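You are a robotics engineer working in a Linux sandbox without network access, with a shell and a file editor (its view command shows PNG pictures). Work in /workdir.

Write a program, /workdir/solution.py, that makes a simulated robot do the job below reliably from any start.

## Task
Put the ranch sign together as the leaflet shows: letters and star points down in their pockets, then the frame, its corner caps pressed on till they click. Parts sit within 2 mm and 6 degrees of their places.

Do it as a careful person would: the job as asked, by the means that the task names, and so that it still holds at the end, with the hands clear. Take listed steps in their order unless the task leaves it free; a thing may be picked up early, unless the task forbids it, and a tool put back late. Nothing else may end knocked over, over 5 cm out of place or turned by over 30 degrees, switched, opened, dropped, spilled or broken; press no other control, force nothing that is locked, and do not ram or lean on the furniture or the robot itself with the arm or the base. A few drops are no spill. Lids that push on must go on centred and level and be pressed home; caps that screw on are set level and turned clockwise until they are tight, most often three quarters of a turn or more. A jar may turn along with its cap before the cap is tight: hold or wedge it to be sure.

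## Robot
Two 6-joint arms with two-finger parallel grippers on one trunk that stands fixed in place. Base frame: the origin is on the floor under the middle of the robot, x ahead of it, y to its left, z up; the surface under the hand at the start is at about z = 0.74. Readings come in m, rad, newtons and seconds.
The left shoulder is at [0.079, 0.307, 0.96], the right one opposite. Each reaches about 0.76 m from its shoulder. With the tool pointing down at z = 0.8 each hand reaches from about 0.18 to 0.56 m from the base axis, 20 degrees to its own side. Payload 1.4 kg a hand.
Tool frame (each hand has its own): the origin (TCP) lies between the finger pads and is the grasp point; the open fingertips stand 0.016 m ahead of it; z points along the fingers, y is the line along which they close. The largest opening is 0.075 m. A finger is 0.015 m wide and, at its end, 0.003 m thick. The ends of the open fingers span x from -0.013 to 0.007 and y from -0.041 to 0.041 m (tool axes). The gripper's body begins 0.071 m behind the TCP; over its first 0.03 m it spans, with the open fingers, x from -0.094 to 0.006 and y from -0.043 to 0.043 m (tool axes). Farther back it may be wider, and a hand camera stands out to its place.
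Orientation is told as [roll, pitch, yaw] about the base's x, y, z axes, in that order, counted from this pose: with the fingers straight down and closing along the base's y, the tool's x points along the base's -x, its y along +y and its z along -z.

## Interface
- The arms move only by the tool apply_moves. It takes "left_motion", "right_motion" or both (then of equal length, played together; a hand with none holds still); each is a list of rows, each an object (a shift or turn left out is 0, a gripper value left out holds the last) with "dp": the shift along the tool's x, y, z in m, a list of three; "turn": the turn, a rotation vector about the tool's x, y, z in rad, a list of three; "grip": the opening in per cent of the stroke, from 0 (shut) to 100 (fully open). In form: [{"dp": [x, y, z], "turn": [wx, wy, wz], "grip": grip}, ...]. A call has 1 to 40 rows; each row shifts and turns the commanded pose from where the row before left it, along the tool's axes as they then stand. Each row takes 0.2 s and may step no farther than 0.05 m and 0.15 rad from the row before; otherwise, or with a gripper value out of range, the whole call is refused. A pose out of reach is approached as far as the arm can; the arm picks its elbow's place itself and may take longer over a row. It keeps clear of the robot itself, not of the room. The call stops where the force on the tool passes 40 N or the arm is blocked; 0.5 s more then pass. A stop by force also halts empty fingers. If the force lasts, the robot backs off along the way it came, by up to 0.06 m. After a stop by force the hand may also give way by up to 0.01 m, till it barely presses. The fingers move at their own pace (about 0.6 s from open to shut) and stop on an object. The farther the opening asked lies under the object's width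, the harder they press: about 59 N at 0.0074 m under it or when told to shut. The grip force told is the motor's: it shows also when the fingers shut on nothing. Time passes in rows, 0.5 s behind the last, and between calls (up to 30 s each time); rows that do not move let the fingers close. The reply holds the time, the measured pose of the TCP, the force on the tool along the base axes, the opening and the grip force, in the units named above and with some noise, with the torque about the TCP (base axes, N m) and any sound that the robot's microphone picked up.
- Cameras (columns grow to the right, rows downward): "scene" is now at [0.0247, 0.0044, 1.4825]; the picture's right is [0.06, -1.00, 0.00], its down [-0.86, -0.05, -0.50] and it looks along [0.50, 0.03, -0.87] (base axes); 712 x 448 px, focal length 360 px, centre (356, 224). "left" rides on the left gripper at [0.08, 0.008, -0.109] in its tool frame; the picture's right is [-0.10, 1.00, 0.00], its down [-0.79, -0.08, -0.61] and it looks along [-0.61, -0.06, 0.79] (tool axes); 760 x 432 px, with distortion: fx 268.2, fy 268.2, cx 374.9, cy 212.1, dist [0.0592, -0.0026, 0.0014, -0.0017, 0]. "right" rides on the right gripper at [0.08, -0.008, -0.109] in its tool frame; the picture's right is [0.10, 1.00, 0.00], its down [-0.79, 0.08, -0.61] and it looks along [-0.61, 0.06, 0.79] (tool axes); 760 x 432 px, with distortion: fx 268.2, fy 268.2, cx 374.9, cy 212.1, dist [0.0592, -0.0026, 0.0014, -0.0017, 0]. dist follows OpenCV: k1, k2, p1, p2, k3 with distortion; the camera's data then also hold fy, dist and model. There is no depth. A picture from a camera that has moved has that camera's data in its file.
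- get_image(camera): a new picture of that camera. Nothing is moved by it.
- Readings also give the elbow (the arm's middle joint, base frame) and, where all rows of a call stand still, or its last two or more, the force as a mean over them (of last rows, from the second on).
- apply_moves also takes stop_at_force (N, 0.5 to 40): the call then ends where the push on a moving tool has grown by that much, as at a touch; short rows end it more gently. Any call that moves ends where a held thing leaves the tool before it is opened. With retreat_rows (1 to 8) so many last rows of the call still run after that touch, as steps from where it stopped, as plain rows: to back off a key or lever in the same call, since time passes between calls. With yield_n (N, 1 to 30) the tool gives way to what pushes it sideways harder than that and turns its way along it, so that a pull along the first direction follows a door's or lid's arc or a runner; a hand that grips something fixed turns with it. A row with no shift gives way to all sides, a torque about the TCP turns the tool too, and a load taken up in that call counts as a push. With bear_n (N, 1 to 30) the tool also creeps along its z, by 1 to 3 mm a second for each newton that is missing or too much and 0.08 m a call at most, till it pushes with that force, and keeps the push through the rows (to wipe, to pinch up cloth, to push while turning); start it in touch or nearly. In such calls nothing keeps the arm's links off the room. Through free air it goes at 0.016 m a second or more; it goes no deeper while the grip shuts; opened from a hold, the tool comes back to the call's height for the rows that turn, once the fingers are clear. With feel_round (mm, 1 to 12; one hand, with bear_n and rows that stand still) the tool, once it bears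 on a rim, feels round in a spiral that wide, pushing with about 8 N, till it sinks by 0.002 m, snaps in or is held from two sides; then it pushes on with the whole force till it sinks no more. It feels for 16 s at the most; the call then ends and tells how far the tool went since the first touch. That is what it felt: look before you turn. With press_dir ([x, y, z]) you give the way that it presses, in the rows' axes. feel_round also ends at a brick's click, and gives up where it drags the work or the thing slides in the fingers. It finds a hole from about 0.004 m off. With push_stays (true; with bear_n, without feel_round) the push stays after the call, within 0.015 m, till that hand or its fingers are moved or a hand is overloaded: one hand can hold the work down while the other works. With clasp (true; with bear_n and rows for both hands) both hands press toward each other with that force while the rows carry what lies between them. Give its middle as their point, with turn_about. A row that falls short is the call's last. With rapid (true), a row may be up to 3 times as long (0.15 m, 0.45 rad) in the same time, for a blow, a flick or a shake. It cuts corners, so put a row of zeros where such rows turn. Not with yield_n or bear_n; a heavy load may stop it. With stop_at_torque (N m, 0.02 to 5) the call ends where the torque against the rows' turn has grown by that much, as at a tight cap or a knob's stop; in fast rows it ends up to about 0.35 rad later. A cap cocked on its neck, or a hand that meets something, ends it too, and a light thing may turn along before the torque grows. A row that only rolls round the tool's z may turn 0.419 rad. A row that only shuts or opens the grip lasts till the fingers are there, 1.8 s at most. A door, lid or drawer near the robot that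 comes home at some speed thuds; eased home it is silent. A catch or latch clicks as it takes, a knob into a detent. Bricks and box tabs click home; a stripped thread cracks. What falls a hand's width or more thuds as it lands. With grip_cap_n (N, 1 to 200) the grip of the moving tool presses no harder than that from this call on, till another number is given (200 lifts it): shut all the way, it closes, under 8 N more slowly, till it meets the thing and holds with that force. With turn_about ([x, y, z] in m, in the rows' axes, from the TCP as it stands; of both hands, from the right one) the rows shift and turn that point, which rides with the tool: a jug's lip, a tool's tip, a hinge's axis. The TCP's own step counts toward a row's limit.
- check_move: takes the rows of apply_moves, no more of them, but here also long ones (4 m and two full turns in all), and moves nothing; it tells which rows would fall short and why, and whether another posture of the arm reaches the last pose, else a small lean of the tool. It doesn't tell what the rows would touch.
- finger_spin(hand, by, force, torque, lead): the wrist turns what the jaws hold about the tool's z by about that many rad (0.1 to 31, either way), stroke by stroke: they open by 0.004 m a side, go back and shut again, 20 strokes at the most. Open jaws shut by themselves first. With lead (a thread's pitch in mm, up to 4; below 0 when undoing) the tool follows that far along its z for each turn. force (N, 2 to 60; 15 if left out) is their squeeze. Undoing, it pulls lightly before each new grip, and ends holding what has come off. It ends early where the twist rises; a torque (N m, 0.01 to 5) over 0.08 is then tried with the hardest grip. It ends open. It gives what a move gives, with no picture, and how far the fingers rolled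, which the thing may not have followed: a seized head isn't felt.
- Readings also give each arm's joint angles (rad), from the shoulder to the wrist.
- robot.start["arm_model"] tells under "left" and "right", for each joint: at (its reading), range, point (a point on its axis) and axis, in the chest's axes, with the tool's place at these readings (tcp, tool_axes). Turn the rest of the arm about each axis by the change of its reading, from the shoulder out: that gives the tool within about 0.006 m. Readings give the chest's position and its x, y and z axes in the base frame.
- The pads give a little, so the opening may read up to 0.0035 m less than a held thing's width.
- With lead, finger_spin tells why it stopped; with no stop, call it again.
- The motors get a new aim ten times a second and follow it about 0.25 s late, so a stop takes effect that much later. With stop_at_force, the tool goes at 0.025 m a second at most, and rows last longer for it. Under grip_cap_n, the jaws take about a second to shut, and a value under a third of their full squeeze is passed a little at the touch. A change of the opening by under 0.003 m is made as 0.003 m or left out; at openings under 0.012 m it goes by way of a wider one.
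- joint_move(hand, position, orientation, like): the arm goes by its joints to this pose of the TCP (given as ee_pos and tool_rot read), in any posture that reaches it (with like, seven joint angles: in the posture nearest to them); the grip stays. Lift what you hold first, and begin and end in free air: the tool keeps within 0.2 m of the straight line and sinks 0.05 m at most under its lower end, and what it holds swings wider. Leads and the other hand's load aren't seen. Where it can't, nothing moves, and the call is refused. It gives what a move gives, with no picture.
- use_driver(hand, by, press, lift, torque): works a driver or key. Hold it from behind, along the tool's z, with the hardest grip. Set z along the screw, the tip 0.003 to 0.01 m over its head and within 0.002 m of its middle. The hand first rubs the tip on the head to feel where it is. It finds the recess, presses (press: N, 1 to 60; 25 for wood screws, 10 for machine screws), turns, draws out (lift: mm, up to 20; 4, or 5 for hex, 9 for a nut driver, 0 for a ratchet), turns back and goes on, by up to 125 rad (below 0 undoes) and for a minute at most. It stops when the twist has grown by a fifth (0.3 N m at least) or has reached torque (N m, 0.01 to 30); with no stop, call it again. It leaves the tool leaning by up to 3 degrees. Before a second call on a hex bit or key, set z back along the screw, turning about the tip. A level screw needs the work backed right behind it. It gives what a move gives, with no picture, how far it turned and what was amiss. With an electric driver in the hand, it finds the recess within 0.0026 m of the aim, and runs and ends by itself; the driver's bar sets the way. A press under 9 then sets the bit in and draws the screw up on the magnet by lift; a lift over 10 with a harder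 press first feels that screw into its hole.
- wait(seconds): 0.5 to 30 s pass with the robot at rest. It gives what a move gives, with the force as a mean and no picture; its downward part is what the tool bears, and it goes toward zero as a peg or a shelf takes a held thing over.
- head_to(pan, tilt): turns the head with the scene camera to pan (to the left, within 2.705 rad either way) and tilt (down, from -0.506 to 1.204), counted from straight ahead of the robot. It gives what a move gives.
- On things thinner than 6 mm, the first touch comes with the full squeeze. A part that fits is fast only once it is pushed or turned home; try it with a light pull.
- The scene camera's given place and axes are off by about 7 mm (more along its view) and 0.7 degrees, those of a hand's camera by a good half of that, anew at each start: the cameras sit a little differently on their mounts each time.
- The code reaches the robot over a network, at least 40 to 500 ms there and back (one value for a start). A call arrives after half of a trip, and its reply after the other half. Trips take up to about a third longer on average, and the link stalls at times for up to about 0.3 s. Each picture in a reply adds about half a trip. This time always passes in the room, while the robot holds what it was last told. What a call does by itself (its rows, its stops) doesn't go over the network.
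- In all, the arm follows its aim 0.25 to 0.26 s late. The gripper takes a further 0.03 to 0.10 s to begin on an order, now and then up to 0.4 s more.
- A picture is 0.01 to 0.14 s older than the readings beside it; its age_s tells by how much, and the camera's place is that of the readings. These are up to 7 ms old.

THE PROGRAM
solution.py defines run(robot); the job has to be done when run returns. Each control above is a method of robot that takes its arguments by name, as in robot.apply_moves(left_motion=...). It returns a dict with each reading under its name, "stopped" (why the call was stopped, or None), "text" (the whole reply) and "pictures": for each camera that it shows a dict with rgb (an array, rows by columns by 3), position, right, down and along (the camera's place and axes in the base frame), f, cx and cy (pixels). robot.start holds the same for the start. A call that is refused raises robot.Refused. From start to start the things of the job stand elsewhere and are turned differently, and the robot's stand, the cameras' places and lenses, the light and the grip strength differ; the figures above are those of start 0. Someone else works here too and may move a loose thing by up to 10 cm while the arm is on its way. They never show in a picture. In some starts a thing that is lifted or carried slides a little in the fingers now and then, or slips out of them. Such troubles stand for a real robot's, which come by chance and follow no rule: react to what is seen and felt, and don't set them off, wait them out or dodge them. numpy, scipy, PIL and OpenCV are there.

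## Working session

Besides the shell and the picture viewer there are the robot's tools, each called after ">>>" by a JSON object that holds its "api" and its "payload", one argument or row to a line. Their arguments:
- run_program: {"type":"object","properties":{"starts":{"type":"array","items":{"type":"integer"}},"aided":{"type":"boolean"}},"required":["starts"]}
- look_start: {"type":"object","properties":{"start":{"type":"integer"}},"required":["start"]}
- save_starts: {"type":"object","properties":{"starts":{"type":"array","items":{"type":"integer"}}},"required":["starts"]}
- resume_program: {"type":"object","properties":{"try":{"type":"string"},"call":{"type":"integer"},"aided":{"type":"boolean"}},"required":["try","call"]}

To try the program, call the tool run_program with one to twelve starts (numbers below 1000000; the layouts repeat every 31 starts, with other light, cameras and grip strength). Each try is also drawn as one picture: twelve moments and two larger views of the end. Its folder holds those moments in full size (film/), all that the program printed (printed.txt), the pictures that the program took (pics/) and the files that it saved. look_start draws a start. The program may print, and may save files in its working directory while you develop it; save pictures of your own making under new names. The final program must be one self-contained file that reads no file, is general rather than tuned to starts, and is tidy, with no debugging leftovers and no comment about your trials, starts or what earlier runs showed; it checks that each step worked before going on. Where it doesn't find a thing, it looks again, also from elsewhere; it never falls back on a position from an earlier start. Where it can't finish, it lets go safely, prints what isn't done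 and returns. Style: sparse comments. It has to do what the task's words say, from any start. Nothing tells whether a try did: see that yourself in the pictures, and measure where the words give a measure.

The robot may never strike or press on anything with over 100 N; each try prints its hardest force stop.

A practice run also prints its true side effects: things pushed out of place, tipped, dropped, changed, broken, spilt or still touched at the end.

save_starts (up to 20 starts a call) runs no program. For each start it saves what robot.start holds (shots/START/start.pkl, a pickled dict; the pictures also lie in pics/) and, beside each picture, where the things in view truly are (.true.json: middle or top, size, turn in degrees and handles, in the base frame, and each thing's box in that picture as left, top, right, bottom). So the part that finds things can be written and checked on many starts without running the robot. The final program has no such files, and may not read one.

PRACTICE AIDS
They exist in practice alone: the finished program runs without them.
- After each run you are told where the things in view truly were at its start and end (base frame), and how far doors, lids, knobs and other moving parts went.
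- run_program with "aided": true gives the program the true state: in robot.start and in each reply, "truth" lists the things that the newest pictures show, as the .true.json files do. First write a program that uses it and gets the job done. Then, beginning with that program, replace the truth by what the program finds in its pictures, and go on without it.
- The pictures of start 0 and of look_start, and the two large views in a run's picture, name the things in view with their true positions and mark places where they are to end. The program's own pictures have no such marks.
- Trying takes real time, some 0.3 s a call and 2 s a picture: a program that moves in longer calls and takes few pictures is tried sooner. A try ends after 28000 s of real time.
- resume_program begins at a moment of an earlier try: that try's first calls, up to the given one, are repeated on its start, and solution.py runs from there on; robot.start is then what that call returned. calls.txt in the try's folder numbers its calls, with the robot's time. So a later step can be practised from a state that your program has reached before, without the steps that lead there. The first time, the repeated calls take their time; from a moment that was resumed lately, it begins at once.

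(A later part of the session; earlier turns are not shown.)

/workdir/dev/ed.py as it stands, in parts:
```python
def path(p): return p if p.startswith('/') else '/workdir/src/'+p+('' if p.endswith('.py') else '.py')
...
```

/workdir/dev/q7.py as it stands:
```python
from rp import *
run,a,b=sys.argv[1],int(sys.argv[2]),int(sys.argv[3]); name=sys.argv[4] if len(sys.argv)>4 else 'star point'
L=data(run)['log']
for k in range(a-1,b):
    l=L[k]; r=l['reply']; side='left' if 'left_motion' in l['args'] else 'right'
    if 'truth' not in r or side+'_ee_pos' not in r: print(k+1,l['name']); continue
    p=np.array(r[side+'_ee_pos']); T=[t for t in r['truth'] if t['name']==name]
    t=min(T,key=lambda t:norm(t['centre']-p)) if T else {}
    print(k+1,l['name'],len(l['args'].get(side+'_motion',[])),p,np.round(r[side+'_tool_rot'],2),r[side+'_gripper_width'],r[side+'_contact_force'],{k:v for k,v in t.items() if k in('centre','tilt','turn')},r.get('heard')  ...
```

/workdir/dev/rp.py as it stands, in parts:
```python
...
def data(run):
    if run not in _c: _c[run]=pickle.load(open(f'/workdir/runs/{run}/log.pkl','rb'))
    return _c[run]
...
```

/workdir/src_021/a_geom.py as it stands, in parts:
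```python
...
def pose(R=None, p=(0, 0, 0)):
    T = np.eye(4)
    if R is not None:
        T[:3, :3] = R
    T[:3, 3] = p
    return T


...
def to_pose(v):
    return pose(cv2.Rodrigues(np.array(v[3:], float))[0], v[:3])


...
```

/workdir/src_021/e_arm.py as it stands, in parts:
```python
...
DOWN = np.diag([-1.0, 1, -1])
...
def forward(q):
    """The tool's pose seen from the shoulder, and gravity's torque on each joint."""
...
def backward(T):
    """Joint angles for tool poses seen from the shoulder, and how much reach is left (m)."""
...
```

```bash
cd /workdir/dev; cat > q11.py <<'E'
from rp import *
import os
X=[]
for run in [os.path.basename(p) for p in sorted(glob.glob('../runs/'+sys.argv[1]))]:
  D=data(run); L=D['log']; R={r[8]:r for r in D['rests']}
  for side in ('left','right'):
    sh=np.array([0.06,0.3*(1 if side=='left' else -1),0.96]); T=None; prev=None
    def meas(q): return pose(Rotation.from_euler('xyz',q[side+'_tool_rot']).as_matrix()@DOWN,np.array(q[side+'_ee_pos'])-sh)
    for k,l in enumerate(L):
        A=l['args']; r=l['reply']
        if l['name']=='joint_move' and A['hand']==side:
            T=pose(Rotation.from_euler('xyz',A['orientation']).as_matrix()@DOWN,np.array(A['position'])-sh); continue
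        elif l['name']=='apply_moves' and side+'_motion' in A:
            for row in A[side+'_motion']: T=T@to_pose(np.r_[row['dp'],row['turn']])
        else: continue
        M=meas(r)
        if r['stopped']: T=M; continue
        d=(backward(T)[0]-backward(M)[0])*1e3
        if A.get('grip_cap_n')==12 and backward(T)[1]>0.02: X.append((prev[0],d,R[prev[1]][3],forward(backward(M)[0])[1],(R[prev[1]][2]-backward(M)[0])*1e3))
        prev=(d,k+1)
X=np.array(X)
for x in X[:25]: print(x[0].round(0),x[1].round(0),x[2].round(0),x[3].round(1))
for j in range(6):
    for w in (0,1):
        A=np.c_[X[:,2,j],X[:,3,j],np.ones(len(X))]; c=np.linalg.lstsq(A,X[:,w,j],rcond=None)[0]; print(j,('before','after')[w],c.round(2),np.std(X[:,w,j]-A@c).round(1),'mean',X[:,w,j].mean().round(1),'play',X[:,2,j].mean().round(2),end=' | ')
    print()
E
python q11.py '021_*'
```

```text
[-2.  8.  7. -6.  7.  4.] [-4.  7.  4. -1.  7. -1.] [-0.  1.  1. -1.  1.  1.] [0.  5.9 2.9 0.1 0.1 0. ]
[-1. 10.  8. -6. -5.  3.] [-1.  8.  3. -1. -6.  3.] [-1.  1.  1. -1. -1. -0.] [ 0.   7.1  3.1  0.  -0.1 -0. ]
[  5.  11.  12. -11.  -6.   5.] [ 3.  9.  5. -3. -4.  2.] [ 1.  1.  1. -1. -1.  1.] [ 0.   8.9  3.6 -0.  -0.1 -0. ]
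[-2. 10.  8. -8.  8. -8.] [-1. 10.  4. -1.  7.  1.] [-1.  1.  1. -1.  1. -1.] [ 0.   7.1  3.1  0.  -0.1 -0. ]
[-5. 16.  9. -9. -7. -7.] [-6. 13. -5. -0. -6. -7.] [-1.  1.  1. -1. -1. -1.] [ 0.  11.8  4.6  0.2  0.1 -0. ]
[-3. 11. 10. -9. -5.  0.] [-3.  8.  3. -1. -4. -0.] [-1.  1.  1. -1. -1.  0.] [0.  6.6 3.2 0.2 0.  0. ]
[ -3.  11.  11. -13.  11.  -5.] [-1. 10.  1. -3.  7. -4.] [-1.  1.  1. -1.  1. -1.] [ 0.   7.1  3.1 -0.  -0.1 -0. ]
[-5. 12.  2. -7.  8.  6.] [-5. 12.  3. -6.  8.  6.] [-1.  1.  1. -1.  1.  1.] [ 0.   7.2  3.4  0.2  0.  -0. ]
[ -3.  17.   8. -14. -11.  -4.] [-4. 13.  0. -6. -8. -1.] [-1.  1.  1. -1. -1. -1.] [ 0.  11.8  4.8  0.4  0.1 -0. ]
[-3. 10. -0. -3. -2. -5.] [-1. 10. -0. -5. -3. -3.] [-1.  1.  1. -1. -1. -1.] [ 0.   9.8  3.9 -0.  -0.   0. ]
[-2. 14.  4. -0. -4.  7.] [-1. 14.  3.  1. -4.  5.] [-1.  1.  1. -1. -1.  1.] [0.  8.5 3.7 0.3 0.  0. ]
[ 2.  9.  9. -6.  8.  4.] [ 3.  7. 10. -8.  7.  5.] [ 1.  1.  1. -1.  1.  1.] [ 0.   9.6  3.8 -0.  -0.  -0. ]
[  3.   6.  21. -19.  -5.   3.] [ 4.  6. 14. -8. -6.  4.] [ 1.  1.  1. -1. -1.  1.] [ 0.  11.   4.4  0.2  0.  -0. ]
[-0. 11.  9. -7. -3.  9.] [-1.  9.  2. -1. -2.  3.] [-1.  1.  1. -1. -1.  1.] [ 0.   7.5  3.1 -0.1  0.   0. ]
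[ 1. 14.  6. -6.  4. -9.] [-1.  8.  1. -6.  4. -9.] [ 1.  1.  1. -1.  1. -1.] [ 0.   7.1  3.3  0.1 -0.   0. ]
[-4. 16.  2. -3. -8.  7.] [-4. 15. -0. -1. -8.  7.] [-1.  1.  1. -1. -1.  1.] [ 0.   9.   3.9  0.2  0.  -0. ]
[ 2. 14.  3. -1.  3. -7.] [ 2. 10.  2.  3.  3. -6.] [ 1.  1.  1. -1.  1. -1.] [ 0.   9.7  4.   0.1 -0.1  0. ]
[  2.   1.  14. -10.  -5.   9.] [-1. -1.  5. -1. -5.  3.] [ 1.  1.  1. -1. -1.  1.] [ 0.   5.2  2.6  0.  -0.1 -0. ]
[  4.  16.   5.  -5. -16.  11.] [ 2. 18. -7.  6. -8.  3.] [ 1.  1.  1. -1. -1.  1.] [ 0.  11.2  4.6  0.4  0.1 -0. ]
[  6.   8.   5.  -3. -10.  13.] [  5.   6.   0.   7. -10.   6.] [ 1.  1.  1. -1. -1.  1.] [ 0.   8.6  3.6  0.  -0.1 -0. ]
[  4.  19.   0.  -5.   1. -12.] [ 4. 16. -8.  9.  1. -5.] [ 1.  1.  1. -1.  1. -1.] [ 0.  12.2  5.1  0.9  0.3 -0. ]
[  2.   7.  13. -12.   9.  -2.] [ 2.  6.  7. -6.  8. -2.] [ 1.  1.  1. -1.  1. -1.] [ 0.   6.2  2.8 -0.1 -0.   0. ]
[ -7.  21.   2. -11.  11.  -3.] [-6. 18. -8.  2. 10. -2.] [-1.  1.  1. -1.  1. -1.] [ 0.  12.4  5.1  0.7  0.   0. ]
[ -6.  15.  12. -11.  -1.   3.] [-4.  9.  4. -1. -0.  3.] [-1.  1.  1. -1. -1.  1.] [ 0.  10.9  4.1 -0.1  0.   0. ]
[-5. 15.  5. -8. -4.  8.] [-4. 15. -4.  1. -4.  5.] [-1.  1.  1. -1. -1.  1.] [ 0.  11.1  4.1 -0.2 -0.1  0. ]
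0 before [ 3.59  0.   -0.81] 2.4 mean -0.9 play -0.03 | 0 after [ 2.82  0.   -0.64] 2.4 mean -0.7 play -0.03 | 
1 before [-0.06  1.39 -0.06] 6.4 mean 12.2 play 1.0 | 1 after [-0.5   1.16 -0.5 ] 5.5 mean 9.3 play 1.0 | 
2 before [ 8.56 -2.58  6.26] 8.1 mean 5.0 play 0.97 | 2 after [ 6.11 -3.17  7.57] 7.0 mean 1.7 play 0.97 | 
3 before [ 2.71  3.76 -2.71] 6.4 mean -4.9 play -1.0 | 3 after [ 0.85  6.82 -0.85] 5.4 mean -0.7 play -1.0 | 
4 before [ 6.04 -7.1   0.42] 3.0 mean 0.3 play 0.0 | 4 after [ 4.42 -2.12  0.34] 2.7 mean 0.3 play 0.0 | 
5 before [  6.37 173.72  -0.35] 3.4 mean 0.1 play 0.08 | 5 after [ 4.05 86.19 -0.16] 3.0 mean 0.1 play 0.08 | 
```

```bash
cd /workdir/dev; python q9.py '021_*' sho,lon,cap 2>&1 | grep -v "^$"; grep -h -A4 "^810 " ../runs/021_start69/out.txt | cut -c1-400;  grep -h -A4 "^591 \|^702 \|^420 " ../runs/021_start74/out.txt | cut -c1-400; grep -h -A4 "^470 \|^582 \|^712 " ../runs/021_start90/out.txt | cut -c1-400
```

```text
62 275 short l lean   0 taken 7.5 seen 6.8 moved [-0.4 -0.8  0. ] [-0.4 -1.   0. ] ['end [-0.6 2.5 0.6 0.2 0.3 0.5]', 'HOME']
62 291 short l lean  10 taken 6.3 seen 5.4 moved [-0.1 -0.2 -0.2] [-0.2  0.1 -0.3] ['end [ 0.8 0.1 0.8 -0.1 0. -0. ]', 'HOME']
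62 318 long  l lean   0 taken 5.1 seen 4.7 moved [-0.4 -0.3 -0.4] [-0.7  0.3 -0.5] ['end [-1.8 0.9 0.4 -0.3 -0.1 0.5]', 'HOME']
62 334 long  l lean  10 taken 3.3 seen 2.8 moved [ 0.  -0.1 -2. ] [-0.1 -0.1 -2. ] ['end [ 0. 3.3 -0. 0.7 0.1 0.1]', 'HOME']
62 378 cap l lean  42 taken -0.5 seen -3.3 moved [ 1.9 -1.6 -2. ] [ 3.7 -2.8 -2.2] ['FAIL']
62 405 cap r lean   0 taken 4.9 seen 4.2 moved [-1.3 -0.1 -1.1] [-1.4 -0.1 -1.2] ['HOME']
62 419 cap r lean  28 taken 2.6 seen 3.1 moved [-0.5 -0.4 -4. ] [-0.1 -0.2 -3.7] ['HOME']
62 445 cap l lean   0 taken 4.3 seen 2.6 moved [-1.   1.3 -1.8] [-0.9  1.2 -1.9] ['HOME']
64 264 short l lean   0 taken 4.0 seen 2.5 moved [-0.5 -0.1 -1.6] [-0.5  0.2 -1.6] ['end [-0. 1.2 1.2 0.1 -0.1 0.2]', 'HOME']
64 282 short l lean  10 taken 4.1 seen 3.3 moved [ 0.3  1.5 -1.2] [ 0.3  1.5 -1.2] ['end [ 1.6 0.2 0.9 0. -0.3 0. ]', 'HOME']
64 310 long  l lean   1 taken 2.9 seen 3.0 moved [-1.1 -0.4 -1.6] [-1.2 -0.2 -1.6] ['end [-0.8 0.7 0.8 0.1 -0.1 0.1]', 'HOME']
64 328 long  l lean  10 taken 5.2 seen 5.7 moved [-0.3 -0.2 -1. ] [-0.3 -0.2 -1. ] ['end [ 1.3 -0.4 -2.5 -0.2 -0.3 0.1]', 'HOME']
64 354 cap r lean   0 taken 3.9 seen 2.4 moved [-1.8 -0.7 -1.7] [-1.8 -0.6 -1.8] ['HOME']
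64 368 cap r lean  15 taken 2.5 seen 3.1 moved [-1.6 -0.5 -3.9] [-1.4 -0.5 -3.8] ['HOME']
64 382 cap r lean  28 taken 5.6 seen 5.5 moved [ 0.5 -0.1  0. ] [ 0.4 -0.1 -0.1] ['HOME']
64 409 cap l lean   0 taken 3.9 seen 3.0 moved [ 0.1  0.3 -1.5] [ 0.   0.3 -1.5] ['HOME']
69 370 short l lean   0 taken 2.3 seen 0.8 moved [ 0.1  0.5 -0.2] [ 0.   0.5 -0.2] ['end [ 0.5 3.2 0.1 -0.3 0.7 0.3]', 'HOME']
69 386 short l lean  20 taken 5.3 seen 3.9 moved [-2.1 -1.2 -1.7] [-2.1 -1.4 -1.7] ['FAIL']
69 431 short r lean   0 taken 4.3 seen 3.6 moved [ 0.4 -1.  -1.1] [ 0.2 -1.  -1.1] ['end [-0.8 2.3 0.5 0.4 0.2 0.2]', 'HOME']
69 460 long  l lean   0 taken 3.2 seen 1.5 moved [0.2 0.2 0. ] [0.1 0.3 0. ] ['end [-3.1 1.4 0.7 -0.7 -0.1 0.3]', 'HOME']
69 510 long  l lean  41 taken 1.7 seen 1.3 moved [ 1.7  0.7 -0.2] [ 1.7  0.7 -0.1] ['end [ 0.2 2.1 11.6 13. 0.3 -0.1]', 'HOME']
69 536 cap r lean   1 taken 3.0 seen 3.8 moved [-3.1 -0.7 -3.6] [-3.1 -0.6 -3.6] ['HOME']
69 562 cap l lean   0 taken 4.0 seen 3.8 moved [-1.2  0.  -1.1] [-1.3 -0.1 -1.2] ['HOME']
69 579 cap r lean  34 taken 1.5 seen 2.2 moved [-1.4 -0.4 -3.2] [-1.4 -0.6 -3.3] ['HOME']
69 606 cap l lean  28 taken 2.4 seen 2.3 moved [-1.1  0.8 -2.8] [-1.2  0.7 -2.9] ['HOME']
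74 225 short l lean  10 taken 3.8 seen 2.0 moved [-0.7  0.5 -1. ] [-0.7  0.6 -1. ] ['end [ 3.2 2. 1.4 0.1 -0.2 0.5]', 'HOME']
74 241 short l lean   0 taken 3.7 seen 3.0 moved [-0.2  0.2  0. ] [-0.3  0.2  0. ] ['end [ 1.1 2. 1.6 -0.1 0.3 0.5]', 'HOME']
74 268 long  l lean  15 taken 6.4 seen 7.2 moved [-0.3 -0.1 -0.5] [-0.3 -0.2 -0.5] ['end [-0.2 1.6 -0.5 -0.2 -0.4 0.1]', 'HOME']
74 288 long  l lean   0 taken 5.0 seen 5.4 moved [-0.7 -0.6 -1.1] [-0.7 -0.4 -1.1] ['FAIL']
74 334 long  l lean  10 taken 5.2 seen 5.7 moved [1.8 0.2 0. ] [1.8 0.2 0. ] ['end [-0.7 2.9 1.4 -0. -0.2 0.5]', 'HOME']
74 361 long  r lean   0 taken 4.2 seen 4.1 moved [-0.1 -0.5 -1.6] [ 0.  -0.4 -1.6] ['end [-2. 0.9 -1.4 0. 0.6 0.1]', 'HOME']
74 388 cap r lean   0 taken 1.9 seen 3.0 moved [-1.5 -0.3 -5.3] [-1.6 -0.4 -5.4] ['HOME']
74 403 cap r lean  30 taken 4.4 seen 3.8 moved [-0.1  0.3 -1. ] [ 0.   0.4 -1.1] ['HOME']
74 417 cap r lean  35 taken 4.6 seen 6.0 moved [-0.8  0.  -2.8] [-0.9  0.1 -2.8] ['HOME']
74 447 cap l lean  10 taken 2.4 seen 2.6 moved [-0.6  1.4 -2.2] [-0.6  1.4 -2.3] ['HOME']
81 308 short l lean   0 taken 4.7 seen 3.2 moved [-0.1  0.4 -0.1] [-0.2 -0.1 -0.2] ['end [-0.4 2.8 2.5 0.1 0.2 0.6]', 'HOME']
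81 337 short r lean   0 taken 3.7 seen 1.9 moved [-0.7 -0.3 -1.7] [-0.6 -0.4 -1.7] ['end [-0.9 1.6 1.1 -0.2 -0. 0.2]', 'HOME']
81 364 long  l lean   0 taken 4.7 seen 5.1 moved [-1.6 -0.1 -2. ] [-1.6  0.3 -2. ] ['end [-1.3 1.5 0.6 0.1 0.1 0.2]', 'HOME']
81 381 long  l lean  35 taken 5.2 seen 4.7 moved [ 0.2 -0.4 -0.4] [ 0.1 -0.3 -0.4] ['end [ 0.7 1.7 0.3 5.2 -0. 0.2]', 'HOME']
81 407 cap r lean   0 taken 0.6 seen 2.0 moved [-3.8 -0.2 -5.7] [-3.3 -0.1 -5.7] ['HOME']
81 420 cap r lean  20 taken 2.7 seen 2.5 moved [-1.2 -0.8 -1.3] [-1.2 -0.9 -1.3] ['HOME']
81 436 cap r lean  20 taken 5.3 seen 5.9 moved [ 0.  -0.1 -0.3] [ 0.1  0.1 -0.3] ['HOME']
81 476 cap l lean  20 taken 3.2 seen 1.5 moved [-1.6  0.1 -1.6] [-1.6  0.1 -1.6] ['HOME']
90 181 short l lean   0 taken 5.6 seen 4.9 moved [-0.8  0.4 -1. ] [-0.8  0.5 -1. ] ['end [ 0.5 0.7 2.1 -0.1 0.2 0.4]', 'HOME']
90 196 short l lean  28 taken 4.0 seen 3.6 moved [ 0.2  0.4 -1.1] [ 0.2  0.4 -1.1] ['end [ 0.5 -1. 1.4 -0.3 -0.1 -0. ]', 'HOME']
90 224 long  l lean   0 taken 4.6 seen 3.6 moved [-1.1  0.7 -0.7] [-1.1  0.7 -0.8] ['FAIL']
90 270 long  r lean   0 taken 6.0 seen 5.7 moved [-1.2 -0.9 -1. ] [-1. -1. -1.] ['end [ 0.7 0.1 3.5 0. -0.4 0.1]', 'FAIL']
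90 317 long  r lean  10 taken 4.1 seen 4.0 moved [-0.9 -1.2 -2.4] [-0.8 -1.4 -2.3] ['end [-0.6 0.4 3.4 0.3 -0.1 -0.1]', 'HOME']
90 337 long  l lean  11 taken 6.6 seen 6.7 moved [ 1.1  1.2 -0.2] [ 1.   1.3 -0.2] ['end [-0.2 2.3 -1.5 0.3 -0.4 0.2]', 'HOME']
90 364 long  r lean  10 taken 3.1 seen -0.3 moved [-1.4 -1.5 -3.4] [-1.5 -1.4 -3.4] ['end [-0.1 1.9 1.3 0. 0.3 0.3]', 'HOME']
90 390 cap r lean   0 taken 2.8 seen 3.1 moved [-1.9 -0.4 -3.6] [-1.9 -0.3 -3.7] ['HOME']
90 406 cap r lean   0 taken 1.8 seen 1.0 moved [-1.2  1.1 -4.6] [-1.1  1.2 -4.6] ['HOME']
90 422 cap r lean   0 taken 5.4 seen 5.4 moved [-1.4  0.6 -1.4] [-1.3  0.5 -1.4] ['HOME']
90 449 cap l lean   0 taken 6.4 seen 4.9 moved [ 1.2 -1.  -0.7] [ 1.3 -1.  -0.6] ['HOME']
810 short rail left lean 20 to 0 #379 b0.81/964 d2.6 p0.99/404 [ 6.5 0.7 -0.4] #381 p0.85/395 [ 0.1 -0.5 -0.1] miss [ 5.2 3.8 -0.3] miss [1.6 0.6 1. ] w-0.2 w-0.9 
  try 0 #386 b0.73/1106 d1.1 h0.61|0.59 [ 0.9 0.3 -1.8 -0.7 -1.1 -0.1] (1.4 6.8 0.6) (7.7 1.0 -0.8) (1.9 5.4 -0.4) (9.8 4.0 -1.6) (2.8 2.4 -2.1) (16.5 -4.1 -4.5) (10.4 4.4 1.4) FAIL
  try 0 #396 b0.74/1142 d1.1 h0.67 [ 0.2 0.3 -1.9 -0.4 2.4 0.2] (0.9 4.2 1.4) (9.4 1.9 -0.1) (2.4 4.8 -0.2) (12.1 3.1 -0.9) (3.6 1.6 -0.4) (11.5 -1.2 -1.5) (8.2 3.7 0.6) FAIL
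  try 0 #406 b0.71/1088 d1.3 h0.62|0.63 [-0.5 0.3 -2.2 -0.6 3.6 0.1] (-0.2 3.9 -0.4) (9.1 1.6 -1.0) (3.3 3.8 0.3) (8.0 4.3 -0.6) (2.3 1.5 0.5) (9.3 -0.0 -0.5) (7.9 2.5 1.9) FAIL

420 short rail right lean 0 to 0 (resync [ 4. -9.2 -11.2 0.1 -0.6 1.8] )
#204 b0.61/855 d1.7 p0.92/384 [ 2.4 -0.5 -0.5] #206 p0.78/299 [ 0. 0.2 -0.1] miss [-0.6 -2.6 -3.5] miss [-0.1 0.7 1. ] w-0.3 w-0.9 
  try 0 STOP stopped in row 11 (right hand): the held thing left the tool; the commanded pose is now the measured one

TROUBLE stopped in row 11 (right hand): the held thing left the tool; the commanded pose is now the measured one
--
591 long rail left lean 0 to 1 #281 b0.80/412 d0.9 p0.98/342 [1.7 1.6 0.2] #283 p0.60/187 [ 0.1 -0.2 0. ] miss [ 1.4 1.4 -2.2] miss [-0.1 -0.2 0.1] w-0.3 w-0.7 
  try 0 #288 b0.62/1217 d0.5 h0.64|0.65 [-1.5 -0. 0.5 -0.1 -0.6 -0.1] (-7.8 0.4 -1.1) (-5.0 0.4 -2.0) (-6.1 3.2 -1.8) (-3.1 2.7 -2.0) (-6.7 -1.7 -2.3) (-3.8 -1.7 -2.1) (-3.2 0.7 1.2) FAIL
  try 0 #298 b0.63/1237 d1.7 h0.64|0.53 [-1.7 -0. 0.1 -0.1 0.8 -0.1] (-6.2 1.0 -1.4) (-4.4 0.6 -2.1) (-6.3 3.5 -2.2) (-4.3 3.1 -2.0) (-6.7 -1.4 -2.2) (-3.8 -1.4 -2.2) (-3.5 1.5 1.3) FAIL
  try 0 #308 b0.63/1230 d1.1 h0.69 [-1.9 -0. -0.2 -0. 2.2 0. ] (-6.3 0.8 -1.5) (-4.0 0.5 -2.1) (-5.8 3.1 -2.1) (-4.1 2.9 -2.0) (-6.8 -1.1 -2.1) (-0.5 0.3 -2.5) (-0.7 4.7 1.9) FAIL

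--
702 long rail left lean 10 to 1 #327 b0.63/880 d1.4 p0.95/447 [-7.9 2.6 0.1] #329 p0.81/299 [-0.1 -0. -0. ] miss [ 3.4 0.8 -1.2] miss [-2.2 -0.8 -0.7] w-0.3 w-0.7 
  try 0 #334 b0.60/1152 d0.8 h0.61|0.61 [-2. -0.1 0.8 -0.2 -0.9 -0.2] (-6.9 1.3 -0.7) (-0.7 1.3 -2.3) (-7.0 2.5 -2.4) (2.9 5.3 -3.2) (-6.8 -1.6 -3.2) (1.4 -0.0 -12.3) (-0.9 1.4 -10.5) (-0.7 1.5 -15.7) end [-0.7 2.9 1.4 -0. -0.2 0.5] HOME
#345 b0.58/1288 d1.6 s0.67/344 rise 6.8 #347 b0.66/1555 d0.7 s0.81/617 rise 8.8 inspected long rail 0 1
#349 b0.54/1015 d1.3 s0.58/500 rise 8.5 inspected long rail 0 1
LOOSE long rail TRUTH z0.770 tilt 6
470 long rail left lean 0 to 1 #218 b0.78/693 d1.9 p0.99/347 [ 0.3 3.5 -0.2] #220 p0.67/213 [-0.1 0.3 -0. ] miss [ 0.1 -1.7 -0.7] w-0.1 w-0.6 
  try 0 #224 b0.66/1121 d1.5 h0.74 [ 0.3 0.3 -1. -0.2 0.1 -0.2] (-8.0 -0.3 -0.1) (-5.0 -0.9 0.3) (-7.7 -1.5 0.4) (-5.9 -1.5 0.8) (-7.2 -2.0 0.2) (-4.7 -2.6 0.6) (-2.8 -1.7 2.3) FAIL
  try 0 #234 b0.68/1176 d2.3 h0.75 [-0.1 0.2 -0.8 -0.2 0.7 -0.1] (-6.3 -1.8 -0.7) (-5.2 -1.8 -0.3) (-6.8 -0.8 -0.7) (-2.7 0.8 -0.1) (-7.0 -3.2 -0.1) (-5.5 -3.6 -0.0) (-1.9 0.1 3.5) FAIL
  try 0 #244 b0.66/1130 d1.5 h0.78 [-0.3 0.1 -0.6 -0.3 1.2 -0.1] (-5.7 -1.2 -0.8) (-4.6 -0.5 -0.5) (-6.7 -0.1 -0.6) (-3.3 -0.2 -0.0) (-6.6 -4.5 -0.2) (-3.4 -3.3 0.3) (-2.9 -0.4 3.7) FAIL

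--
582 long rail right lean 0 to 1 #264 b0.73/1337 d0.3 p0.72/250 [-2.1 -3.9 -0.1] #266 p0.43/174 [ 0. -0.2 -0.1] miss [ 0.6 -0.4 1.1] w-0.1 w-0.6 
  try 0 #270 b0.74/1250 d1.2 h0.56|0.51 [ 0.8 0.2 -0.3 -0.5 0. 0.5] (-6.2 2.1 -0.2) (-0.6 0.1 0.3) (-7.5 5.1 -0.1) (4.7 2.2 -10.9) (4.8 0.4 -8.4) (4.9 -0.6 -13.9) end [ 5. -0.8 5.2 -0. -1. -0.1] (-0.5 0.3 -8.8) (0.6 -0.1 -13.9) end [ 0.7 0.1 3.5 0. -0.4 0.1] FAIL
  try 0 #281 b0.69/1155 d0.6 h0.50|0.50 [ 0.1 0.2 -0.2 -0.2 -4.4 -0. ] (-5.3 1.3 -0.0) (-1.3 -0.3 -0.2) (-7.5 4.6 -0.2) (-0.6 2.5 0.2) (-8.1 1.8 -0.0) (-0.8 -2.1 -0.3) (-2.9 2.1 3.4) FAIL
  try 0 #291 b0.68/1274 d0.4 h0.48|0.47 [-0.9 0.3 -0. -0.2 -3.7 0. ] (-6.0 1.6 -0.1) (-3.0 1.7 -0.2) (-7.3 4.5 -0.4) (-3.2 1.9 -0.2) (-8.6 0.9 -0.3) (-0.9 -2.2 -0.1) (-3.9 2.2 2.4) FAIL

--
712 long rail right lean 10 to 1 #311 b0.73/1363 d0.3 p0.67/301 [-1.6 -3.6 -0.1] #313 p0.51/178 [-0.1 -0.2 -0.1] miss [-0.9 1.9 0.6] w-0.1 w-0.6 
  try 0 #317 b0.67/1082 d1.4 h0.50|0.52 [ 0.8 0.3 -0.3 -0.1 0.5 0.4] (-6.7 1.1 0.4) (3.7 0.4 -10.6) (4.3 0.6 -8.4) (5.1 -0.1 -13.6) end [ 5.2 0.7 5.4 0.3 -1. 0.3] (-1.1 1.0 -8.9) (-0.6 0.7 -13.3) end [-0.6 0.4 3.4 0.3 -0.1 -0.1] HOME
#326 b0.55/1168 d0.4 s0.68/233 rise -1.8   LEFT True TRUTH z0.780 tilt 5
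763 long rail left lean 10 to 0 #329 b0.00/0 p0.97/419 [-2.7 2.5 0.4] #331 p0.80/332 [0. 1.1 0.2] miss [-2.3 -1.8 -2.6] miss [-3.2 -2.9 -1.5] miss [ 1.8 -0. 0.9] w-0.1 w-0.6 
  try 0 (via 21 0 ) #337 b0.58/951 d2.0 h0.67 [-1.4 -0.1 0.3 0.1 0.2 0. ] (-8.1 -2.2 -2.4) (1.6 0.5 -17.9) (-1.1 1.4 -16.4) (-0.2 1.9 -19.0) end [-0.2 2.3 -1.5 0.3 -0.4 0.2] HOME
```

```bash
cd /workdir/dev; grep -n "rise 24" ../runs/021_start90/out.txt | cut -c1-200;  python q7.py 021_start90 314 326 'long frame rail' | cut -c1-220; python q7.py 021_start74 333 345 'long frame rail' | cut -c1-220; python rp.py "[('021_start90',[317,326,352,354]),('021_start74',[345,347])]" "n=2,scale=.85"
```

```text
82:#350 b0.55/1124 d2.4 s0.59/554 rise 24.6 inspected long rail 0 1
83:#352 b0.56/753 d2.4 s0.48/430 rise 24.3 inspected long rail 0 1
314 apply_moves 1 [ 0.2502 -0.1231  0.7614] [-0.03 -0.2   1.6 ] 0.0219 [-1.0, 0.5, 0.6] {'centre': [0.252, -0.007, 0.748], 'tilt': 0} 
315 apply_moves 1 [ 0.2503 -0.1233  0.7615] [-0.03 -0.2   1.6 ] 0.0214 [-0.5, -0.6, -0.4] {'centre': [0.252, -0.007, 0.748], 'tilt': 0} 
316 apply_moves 11 [ 0.3307 -0.11    0.8124] [-0.05 -0.32  1.61] 0.0214 [-0.4, 0.8, 1.3] {'centre': [0.331, 0.009, 0.815], 'tilt': 7} 
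317 get_image
318 apply_moves 6 [ 0.3309 -0.11    0.8005] [-0.04 -0.33  1.6 ] 0.0214 [0.9, 0.8, 6.2] {'centre': [0.331, 0.008, 0.802], 'tilt': 7} 
319 apply_moves 21 [ 0.331  -0.0982  0.7872] [-0.04 -0.27  1.61] 0.0214 [-1.2, 0.4, 0.0] {'centre': [0.331, 0.02, 0.782], 'tilt': 4} 
320 apply_moves 22 [ 0.331  -0.0969  0.7877] [-0.04 -0.23  1.6 ] 0.0214 [1.9, 0.3, -0.4] {'centre': [0.333, 0.02, 0.782], 'tilt': 4} 
321 apply_moves 25 [ 0.3313 -0.0961  0.7824] [-0.04 -0.22  1.61] 0.0214 [0.4, -0.1, 6.7] {'centre': [0.331, 0.02, 0.78], 'tilt': 5} 
322 apply_moves 22 [ 0.3301 -0.1022  0.7865] [-0.04 -0.21  1.61] 0.0214 [-1.7, -1.0, 0.7] {'centre': [0.328, 0.016, 0.782], 'tilt': 4} 
323 apply_moves 25 [ 0.3308 -0.1017  0.7821] [-0.04 -0.21  1.6 ] 0.0214 [-0.6, -0.4, 6.2] {'centre': [0.33, 0.016, 0.78], 'tilt': 5} 
324 apply_moves 1 [ 0.3309 -0.101   0.7828] [-0.04 -0.21  1.6 ] 0.0265 [-0.4, 1.1, 1.4] {'centre': [0.33, 0.016, 0.78], 'tilt': 5} 
325 apply_moves 6 [ 0.3313 -0.1007  0.8266] [-0.04 -0.21  1.6 ] 0.0265 [0.7, -0.2, -1.7] {'centre': [0.33, 0.016, 0.78], 'tilt': 5} 
326 get_image
333 apply_moves 22 [0.2817 0.1694 0.8084] [ 0.01 -0.32 -1.57] 0.0213 [0.7, -0.1, 0.3] {'centre': [0.284, 0.056, 0.809], 'tilt': 7} 
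334 get_image
335 apply_moves 6 [0.2826 0.1717 0.7999] [ 0.   -0.31 -1.57] 0.0213 [-1.7, 0.8, 5.9] {'centre': [0.283, 0.057, 0.8], 'tilt': 7} 
336 apply_moves 21 [0.2825 0.1641 0.7956] [-0.   -0.23 -1.57] 0.0213 [-1.1, 2.3, 8.4] {'centre': [0.284, 0.051, 0.783], 'tilt': 0} 
337 apply_moves 9 [0.2836 0.172  0.7981] [-0.   -0.31 -1.57] 0.0213 [-1.9, -1.3, 5.2] {'centre': [0.283, 0.057, 0.794], 'tilt': 4} 
338 apply_moves 21 [0.2863 0.1609 0.7952] [ 0.   -0.24 -1.57] 0.0213 [-0.7, 2.1, 10.2] {'centre': [0.288, 0.048, 0.783], 'tilt': 0} 
339 apply_moves 9 [0.2794 0.1717 0.7972] [ 0.   -0.3  -1.57] 0.0213 [-1.2, -0.8, 3.4] {'centre': [0.279, 0.057, 0.791], 'tilt': 3} 
340 apply_moves 21 [0.2806 0.1624 0.7859] [ 0.   -0.24 -1.58] 0.0213 [0.3, 0.8, 0.3] {'centre': [0.281, 0.049, 0.777], 'tilt': 2} 
341 apply_moves 22 [0.2822 0.1638 0.7857] [ 0.   -0.18 -1.57] 0.0213 [-0.6, 0.3, 0.0] {'centre': [0.283, 0.05, 0.776], 'tilt': 2} 
342 apply_moves 25 [0.2824 0.1636 0.7803] [ 0.   -0.18 -1.56] 0.0213 [0.0, -0.5, 7.1] {'centre': [0.283, 0.05, 0.77], 'tilt': 2} 
343 apply_moves 1 [0.2823 0.1633 0.7806] [-0.   -0.18 -1.56] 0.0262 [-0.4, 0.4, 0.3] {'centre': [0.283, 0.05, 0.77], 'tilt': 6} 
344 apply_moves 6 [0.2853 0.1635 0.8244] [ 0.   -0.18 -1.56] 0.0262 [0.3, -0.7, -2.2] {'centre': [0.283, 0.05, 0.77], 'tilt': 6} 
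345 get_image
```

View /workdir/view/a.png

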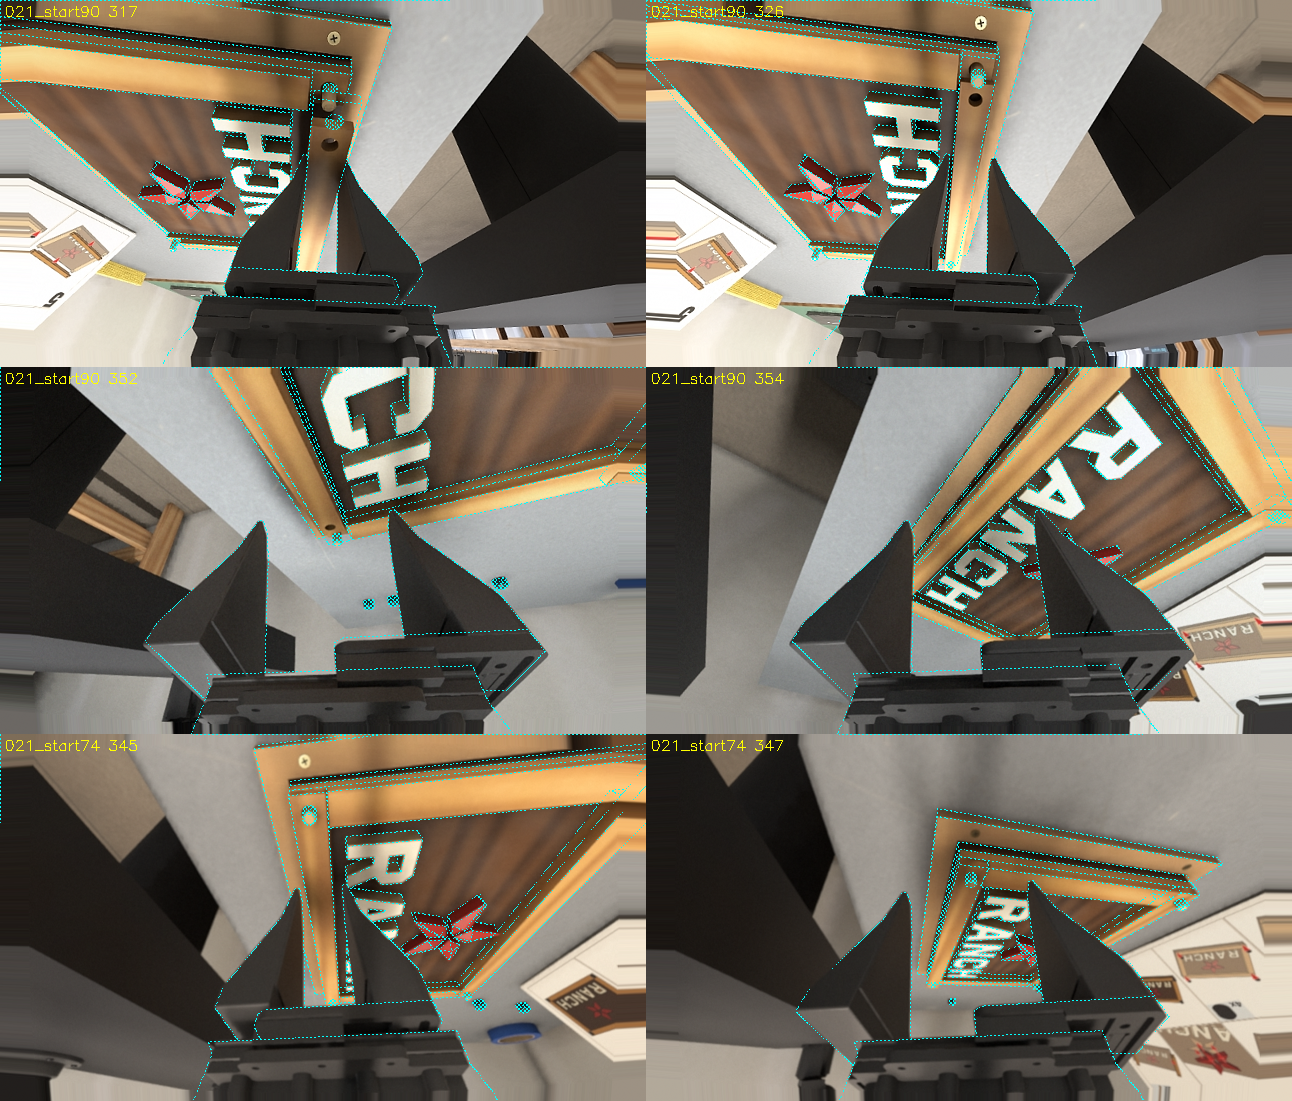

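```bash
cd /workdir/dev; cat ../src/d_view.py; python q7.py 021_start74 207 212 'short frame rail' | cut -c1-200; grep -h -B1 "isn't where" ../runs/021_start69/out.txt | cut -c1-300;  grep -h -B2 "get down" ../runs/021_start69/out.txt | cut -c1-300
```

```text
# ---------------------------------------------------------------- pictures

FINE = 4
HALF = 3
NEAR = 0.012
VIVID = np.float32(2 * np.eye(3) - 1 / 3)


def clip_near(P):
    out = []
    for a, b in zip(P, np.roll(P, -1, 0)):
        if a[2] >= NEAR:
            out.append(a)
        if (a[2] >= NEAR) != (b[2] >= NEAR):
            out.append(a + (b - a) * (NEAR - a[2]) / (b[2] - a[2]))
    return np.array(out)


class Fit:
    """A fitted pose, with its covariance, the share of its edges that were seen, and their number."""

    def __init__(self, T, cov=None, share=0.0, count=0):
        self.T, self.cov, self.share, self.count = T, cov, share, count


class View:
    """A picture in which shapes are fitted by their edges. Poses are in the camera's frame."""

    def __init__(self, pic):
        self.rgb = np.asarray(pic["rgb"], np.float32)
        self.soft = cv2.GaussianBlur(self.rgb, (0, 0), 0.6) @ VIVID
        self.h, self.w = self.rgb.shape[:2]
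        self.f, self.c = pic["f"], np.array([pic["cx"], pic["cy"]])
        self.dist = np.array(pic.get("dist", np.zeros(5)), float)
        self.told = tidy(pose(np.array([pic["right"], pic["down"], pic["along"]]).T, pic["position"]))
        self.even = self.read(np.stack(np.meshgrid(np.arange(self.w), np.arange(self.h)), -1), self.rgb)

    def project(self, X):
        return X[..., :2] / np.maximum(X[..., 2:], 1e-4) * self.f + self.c

    def distort(self, uv):
        x, y = np.moveaxis((uv - self.c) / self.f, -1, 0)
        k1, k2, p1, p2, k3 = self.dist
        r = np.minimum(x * x + y * y, 9)
        g = 1 + r * (k1 + r * (k2 + r * k3))
        return np.stack([x * g + 2 * p1 * x * y + p2 * (r + 2 * x * x),
                         y * g + p1 * (r + 2 * y * y) + 2 * p2 * x * y], -1) * self.f + self.c

    def read(self, uv, image=None):
        raw = self.distort(uv).astype(np.float32)
        return cv2.remap(self.soft if image is None else image, raw, None, cv2.INTER_CUBIC,
                         borderMode=cv2.BORDER_REPLICATE)

    def inside(self, uv, edge=2):
        raw = self.distort(uv)
        return ((raw >= edge) & (raw <= (self.w - 1 - edge, self.h - 1 - edge))).all(-1)

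    def paint(self, items):
        """Face numbers, FINE times finer than the picture; later items cover earlier ones."""
        ids = np.zeros((self.h * FINE, self.w * FINE), np.uint16)
        firsts, colours, first = [], [np.array([[140.0, 135, 128]])], 1
        for shape, T in items:
            X, eye = apply(T, shape.V), inv(T)[:3, 3]
            uv = self.project(X)
            fine = np.round(((uv + 0.5) * FINE - 0.5).clip(-1e5, 1e5) * 16).astype(np.int32)
            away = shape.centres - eye
            front = (away * shape.normals).sum(1) < 0
            for f in np.lexsort((-(away ** 2).sum(1), shape.layers)):
                if not front[f]:
                    continue
                loops = []
                for loop in shape.faces[f][0]:
                    if X[loop, 2].min() >= NEAR:
                        loops.append(fine[loop])
                    elif X[loop, 2].max() > NEAR:
                        cut = self.project(clip_near(X[loop]))
                        loops.append(np.round(((cut + 0.5) * FINE - 0.5) * 16).astype(np.int32))
                if loops:
                    cv2.fillPoly(ids, loops, int(first + f), cv2.LINE_8, 4)
            firsts.append(first)
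            colours.append(shape.colours)
            first += len(shape.faces)
        return ids, firsts + [first], np.vstack(colours)

    def tint(self, ids, colours, uv, trust):
        """The faces' colours as this picture shows them round the points uv."""
        small, near = ids[FINE // 2::FINE, FINE // 2::FINE], np.zeros((self.h, self.w), np.uint8)
        near[uv[:, 1].astype(int).clip(0, self.h - 1), uv[:, 0].astype(int).clip(0, self.w - 1)] = 1
        cross = cv2.getStructuringElement(cv2.MORPH_CROSS, (3, 3))
        pure = (cv2.erode(small, cross) == cv2.dilate(small, cross)) & (cv2.dilate(near, np.ones((15, 15))) > 0)
        k, seen = small[pure], self.even[pure]
        n = np.bincount(k, minlength=len(colours))[:, None]
        total = np.stack([np.bincount(k, seen[:, c], len(colours)) for c in range(3)], 1)
        colours = colours + trust * (total - n * colours) / (n + 12)
        if n[0] > 50:
            colours[0] = np.median(seen[k == 0], 0)
        return colours

    def edge_points(self, shape, T, gap):
        eye = inv(T)[:3, 3]
        front = ((shape.centres - eye) * shape.normals).sum(1) < 0
        a, b, f, g = shape.edges.T
        live = np.flatnonzero(np.where(shape.soft, front[f] != front[g], front[f] | front[g]))
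        A, B = shape.V[a[live]], shape.V[b[live]]
        depth = np.maximum(apply(T, (A + B) / 2)[:, 2], 0.1)
        n = np.maximum(np.linalg.norm(B - A, axis=1) * self.f / depth / gap, 1).astype(int)
        e = np.repeat(np.arange(len(live)), n)
        s = (np.arange(n.sum()) - np.repeat(np.cumsum(n) - n, n) + 0.5) / n[e]
        return live[e], A[e] + (B - A)[e] * s[:, None], (B - A)[e]

    def measure(self, items, moving, reach, gap, trust):
        """Slides the painted profile of each edge point across the picture and scores each shift."""
        ids, firsts, colours = self.paint(items)
        rows = []
        for k in moving:
            shape, T = items[k]
            edge, P, along = self.edge_points(shape, T, gap)
            rows.append(np.c_[apply(T, P), along @ T[:3, :3].T, shape.edges[edge, 2:] + firsts[k]])
        rows = np.vstack(rows)
        rows = rows[(rows[:, 2] > 0.03) & self.inside(self.project(rows[:, :3]), 5)]
        if len(rows) < 6:
            return None
        X = rows[:, :3]
        uv = self.project(X)
        colours = self.tint(ids, colours, uv, trust) @ VIVID
        t = self.project(X + 0.01 * rows[:, 3:6]) - uv
        t /= np.linalg.norm(t, axis=1, keepdims=True) + 1e-12
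        n = t[:, ::-1] * (1, -1)

        def grid(across):
            return (uv[:, None, None] + n[:, None, None] * across[:, None, None]
                    + t[:, None, None] * np.array([-1.0, 0, 1])[:, None])

        across = np.arange(-(HALF + 1) * 4, (HALF + 1) * 4 + 1) / 4
        fine = np.round((grid(across) + 0.5) * FINE - 0.5).astype(int)
        faces = ids[fine[..., 1].clip(0, self.h * FINE - 1), fine[..., 0].clip(0, self.w * FINE - 1)]
        middle = faces[:, np.abs(across) <= 0.5, 1]
        keep = ((middle == rows[:, 6:7]) | (middle == rows[:, 7:8])).any(1)
        model, m = colours[faces].mean(2), len(across) // 2
        model[:, m - 1], model[:, m + 1] = model[:, m - 2], model[:, m + 2]
        model[:, m] = (model[:, m - 2] + model[:, m + 2]) / 2
        model = 4 * gaussian_filter1d(model, 4 * 0.95, axis=1, order=1, mode="nearest")[:, 4:-4:2]
        taper = np.cos(np.linspace(-1.2, 1.2, model.shape[1]))[:, None] ** 2
        power = (model ** 2 * taper).sum((1, 2))
        keep &= power > 40
        if keep.sum() < 6:
            return None
        X, uv, n, t, model, power = (v[keep] for v in (X, uv, n, t, model, power))
        spots = grid(np.arange(-(reach + HALF) * 2 - 1, (reach + HALF) * 2 + 2) / 2)
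        seen = self.read(spots.reshape(len(X), -1, 2)).reshape(len(X), -1, 3, 3).mean(2)
        seen = np.lib.stride_tricks.sliding_window_view(seen[:, 2:] - seen[:, :-2], model.shape[1], axis=1)
        dot = np.einsum("jdck,jkc->jd", seen, (model * taper).astype(np.float32))
        own = np.einsum("jdck,jdck,k->jd", seen, seen, taper[:, 0].astype(np.float32))
        score = dot / np.sqrt(power[:, None] * (own + 0.04 * power[:, None] + 25))
        return X, n, score.clip(0, 1) ** 2, dot / np.sqrt(power[:, None])

    def slopes(self, X, n, frame):
        """How far each edge point moves across its edge as the frame shifts and turns."""
        z = X[:, 2:]
        g = np.c_[n, -(n * X[:, :2]).sum(1, keepdims=True) / z] * self.f / z
        g = g @ frame[:3, :3]
        return np.c_[g, np.cross(apply(inv(frame), X), g)]

    @staticmethod
    def peaks(score, strength, expect, width):
        reach = (score.shape[1] - 1) / 4
        at = np.arange(score.shape[1]) / 2 - reach
        top = np.zeros(score.shape, bool)
        top[:, 1:-1] = (strength[:, 1:-1] >= strength[:, :-2]) & (strength[:, 1:-1] > strength[:, 2:])
        k = (top * score * np.exp(-0.5 * ((at - expect[:, None]) / width) ** 2)).argmax(1).clip(1, len(at) - 2)
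        j = np.arange(len(k))
        a, b, c = strength[j, k - 1], strength[j, k], strength[j, k + 1]
        off = at[k] + (0.25 * (a - c) / np.minimum(a - 2 * b + c, -1e-6)).clip(-0.5, 0.5)
        return off, score[j, k] * top[j, k], b

    def fit(self, items, moving, frame, sigma, reaches=(6, 3, 2), gap=4.0):
        """Moves the items numbered in moving, which ride on frame, onto their edges in the picture."""
        items, total, rng, frame = list(items), np.zeros(6), np.random.default_rng(0), tidy(frame)
        info = np.diag(1 / sigma ** 2) if sigma.ndim == 1 else np.linalg.inv(sigma)
        root, start, result = np.linalg.cholesky(np.linalg.inv(info)), frame, Fit(frame)
        for turn, reach in enumerate(reaches):
            found = self.measure(items, moving, reach, gap * (1 + (reach > 8)), 1 if turn and reach <= 3 else 0.3)
            if found is None:
                return Fit(frame)
            X, n, score, strength = found
            J, step = self.slopes(X, n, frame), np.zeros(6)
            if reach > 4:
                step = self.search(J, score, reach, root * (1 if turn == 0 else 0.4), rng)
            for width in (2.0, 1.2, 0.8, 0.6):
                off, quality, contrast = self.peaks(score, strength, J @ step, 1.5 * width)
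                miss = off - J @ step
                w = quality ** 2 / (0.16 + (4 / np.maximum(contrast, 1)) ** 2) / (1 + (miss / width) ** 2) ** 2 / 2
                H = J.T * w @ J + info
                step = np.linalg.solve(H, J.T * w @ off - info @ total)
            move = frame @ to_pose(step) @ inv(frame)
            frame = tidy(move @ frame)
            total = to_vec(inv(start) @ frame)
            for k in moving:
                items[k] = (items[k][0], move @ items[k][1])
            good = (quality > 0.45) & (np.abs(off - J @ step) < 0.8)
            result = Fit(frame, np.linalg.inv(H), float(good.mean()), int(good.sum()))
        return result

    @staticmethod
    def search(J, score, reach, root, rng):
        rows, best, size = np.arange(len(J))[:, None], np.zeros((6, 1)), 1.0
        back = np.linalg.inv(root)
        weight = np.sqrt((J @ np.linalg.inv(J.T @ J + back.T @ back) * J).sum(1))
        weight /= weight.sum() + 1e-12
        scale = min(1.0, 0.6 * reach / np.median(np.linalg.norm(J @ root, axis=1)))
        for blur, count in ((reach / 5, 1500), (reach / 8, 600), (reach / 14, 400), (0.6, 300)):
            field = gaussian_filter1d(maximum_filter1d(score ** 2, 1 + 2 * int(blur), 1), 2 * max(blur, 0.6), 1)
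            field = np.pad(field, ((0, 0), (1, 1)))
            tries = np.c_[best, best[:, rng.integers(best.shape[1], size=count)]
                          + scale * size * root @ rng.standard_normal((6, count))]
            k = np.round(2 * (J @ tries + reach) + 1).astype(int).clip(0, field.shape[1] - 1)
            value = weight @ field[rows, k] - 0.003 * ((back @ tries) ** 2).sum(0)
            best, size = tries[:, np.argsort(-value)[:8]], size * 0.45
        return best[:, 0]
207 apply_moves 6 [0.2128 0.1191 0.7649] [ 0.02 -0.07  1.48] 0.036 [0.1, -0.4, 1.0] {'centre': [0.231, 0.169, 0.748], 'tilt': 0} 
208 apply_moves 1 [0.2125 0.1188 0.7647] [ 0.02 -0.07  1.48] 0.0217 [-0.6, -1.5, 0.2] {'centre': [0.231, 0.169, 0.748], 'tilt': 0} 
209 apply_moves 1 [0.2127 0.1188 0.7647] [ 0.02 -0.07  1.48] 0.0211 [-0.2, -0.3, 1.7] {'centre': [0.231, 0.169, 0.748], 'tilt': 0} 
210 apply_moves 19 [0.2904 0.0039 0.8315] [ 0.01 -0.12  0.67] 0.0 [2.2, 1.6, -0.2] {'centre': [0.259, 0.092, 0.767], 'tilt': 15} 
211 apply_moves 15 [ 0.3148 -0.4032  1.0909] [-0.03 -0.76 -0.25] 0.0 [1.1, 0.3, 1.1] {'centre': [0.259, 0.092, 0.767], 'tilt': 15} 
212 head_to 0 [ 0.3148 -0.4032  1.0908] [-0.03 -0.76 -0.25] 0.0 [0.9, 0.2, 1.2] {'centre': [0.259, 0.092, 0.767], 'tilt': 15} 
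86 A right lean 20 to None #47 b0.00/0 p0.05/12 [0. 0. 0.] p0.09/30 [0. 0. 0.] 
TROUBLE the part isn't where it was
--
588 star point right lean 46 to None #275 b0.00/0 p0.07/15 [0. 0. 0.] p0.05/12 [0. 0. 0.] 
TROUBLE the part isn't where it was
--
683 star point right lean 41 to None #322 b0.00/0 p0.06/14 [0. 0. 0.] p0.06/12 [0. 0. 0.] 
TROUBLE the part isn't where it was
358 star point left lean 35 to 2 (resync [ 6.6 -2.8 4.1 0.4 0.5 -0.4] )
#173 b0.00/0 p0.80/194 [-2.5 -3.2 -3.9] #175 p0.55/145 [-0.2 -0.2 -0. ] miss [ 1.5 -0.7 -1.8] miss [ 0.8 -2.2 2.5] miss [-0.8 1.4 -6. ] miss [ 1. -1. 7.8] 
TROUBLE the fingers don't get down round the part
--
657 star point right lean 46 to None (resync [12.9 3.8 6.6 -0.6 1.1 0.6] )
#310 b0.53/333 d1.3 p0.70/187 [ 0.9 -3.2 -0.6] #312 p0.55/111 [-0.1 -0.7 0.1] miss [ 2.1 -2.3 1.4] miss [-6.3 2.7 -5.1] miss [4.8 2.2 2. ] miss [-3.2 0.1 -4.7] 
TROUBLE the fingers don't get down round the part
```

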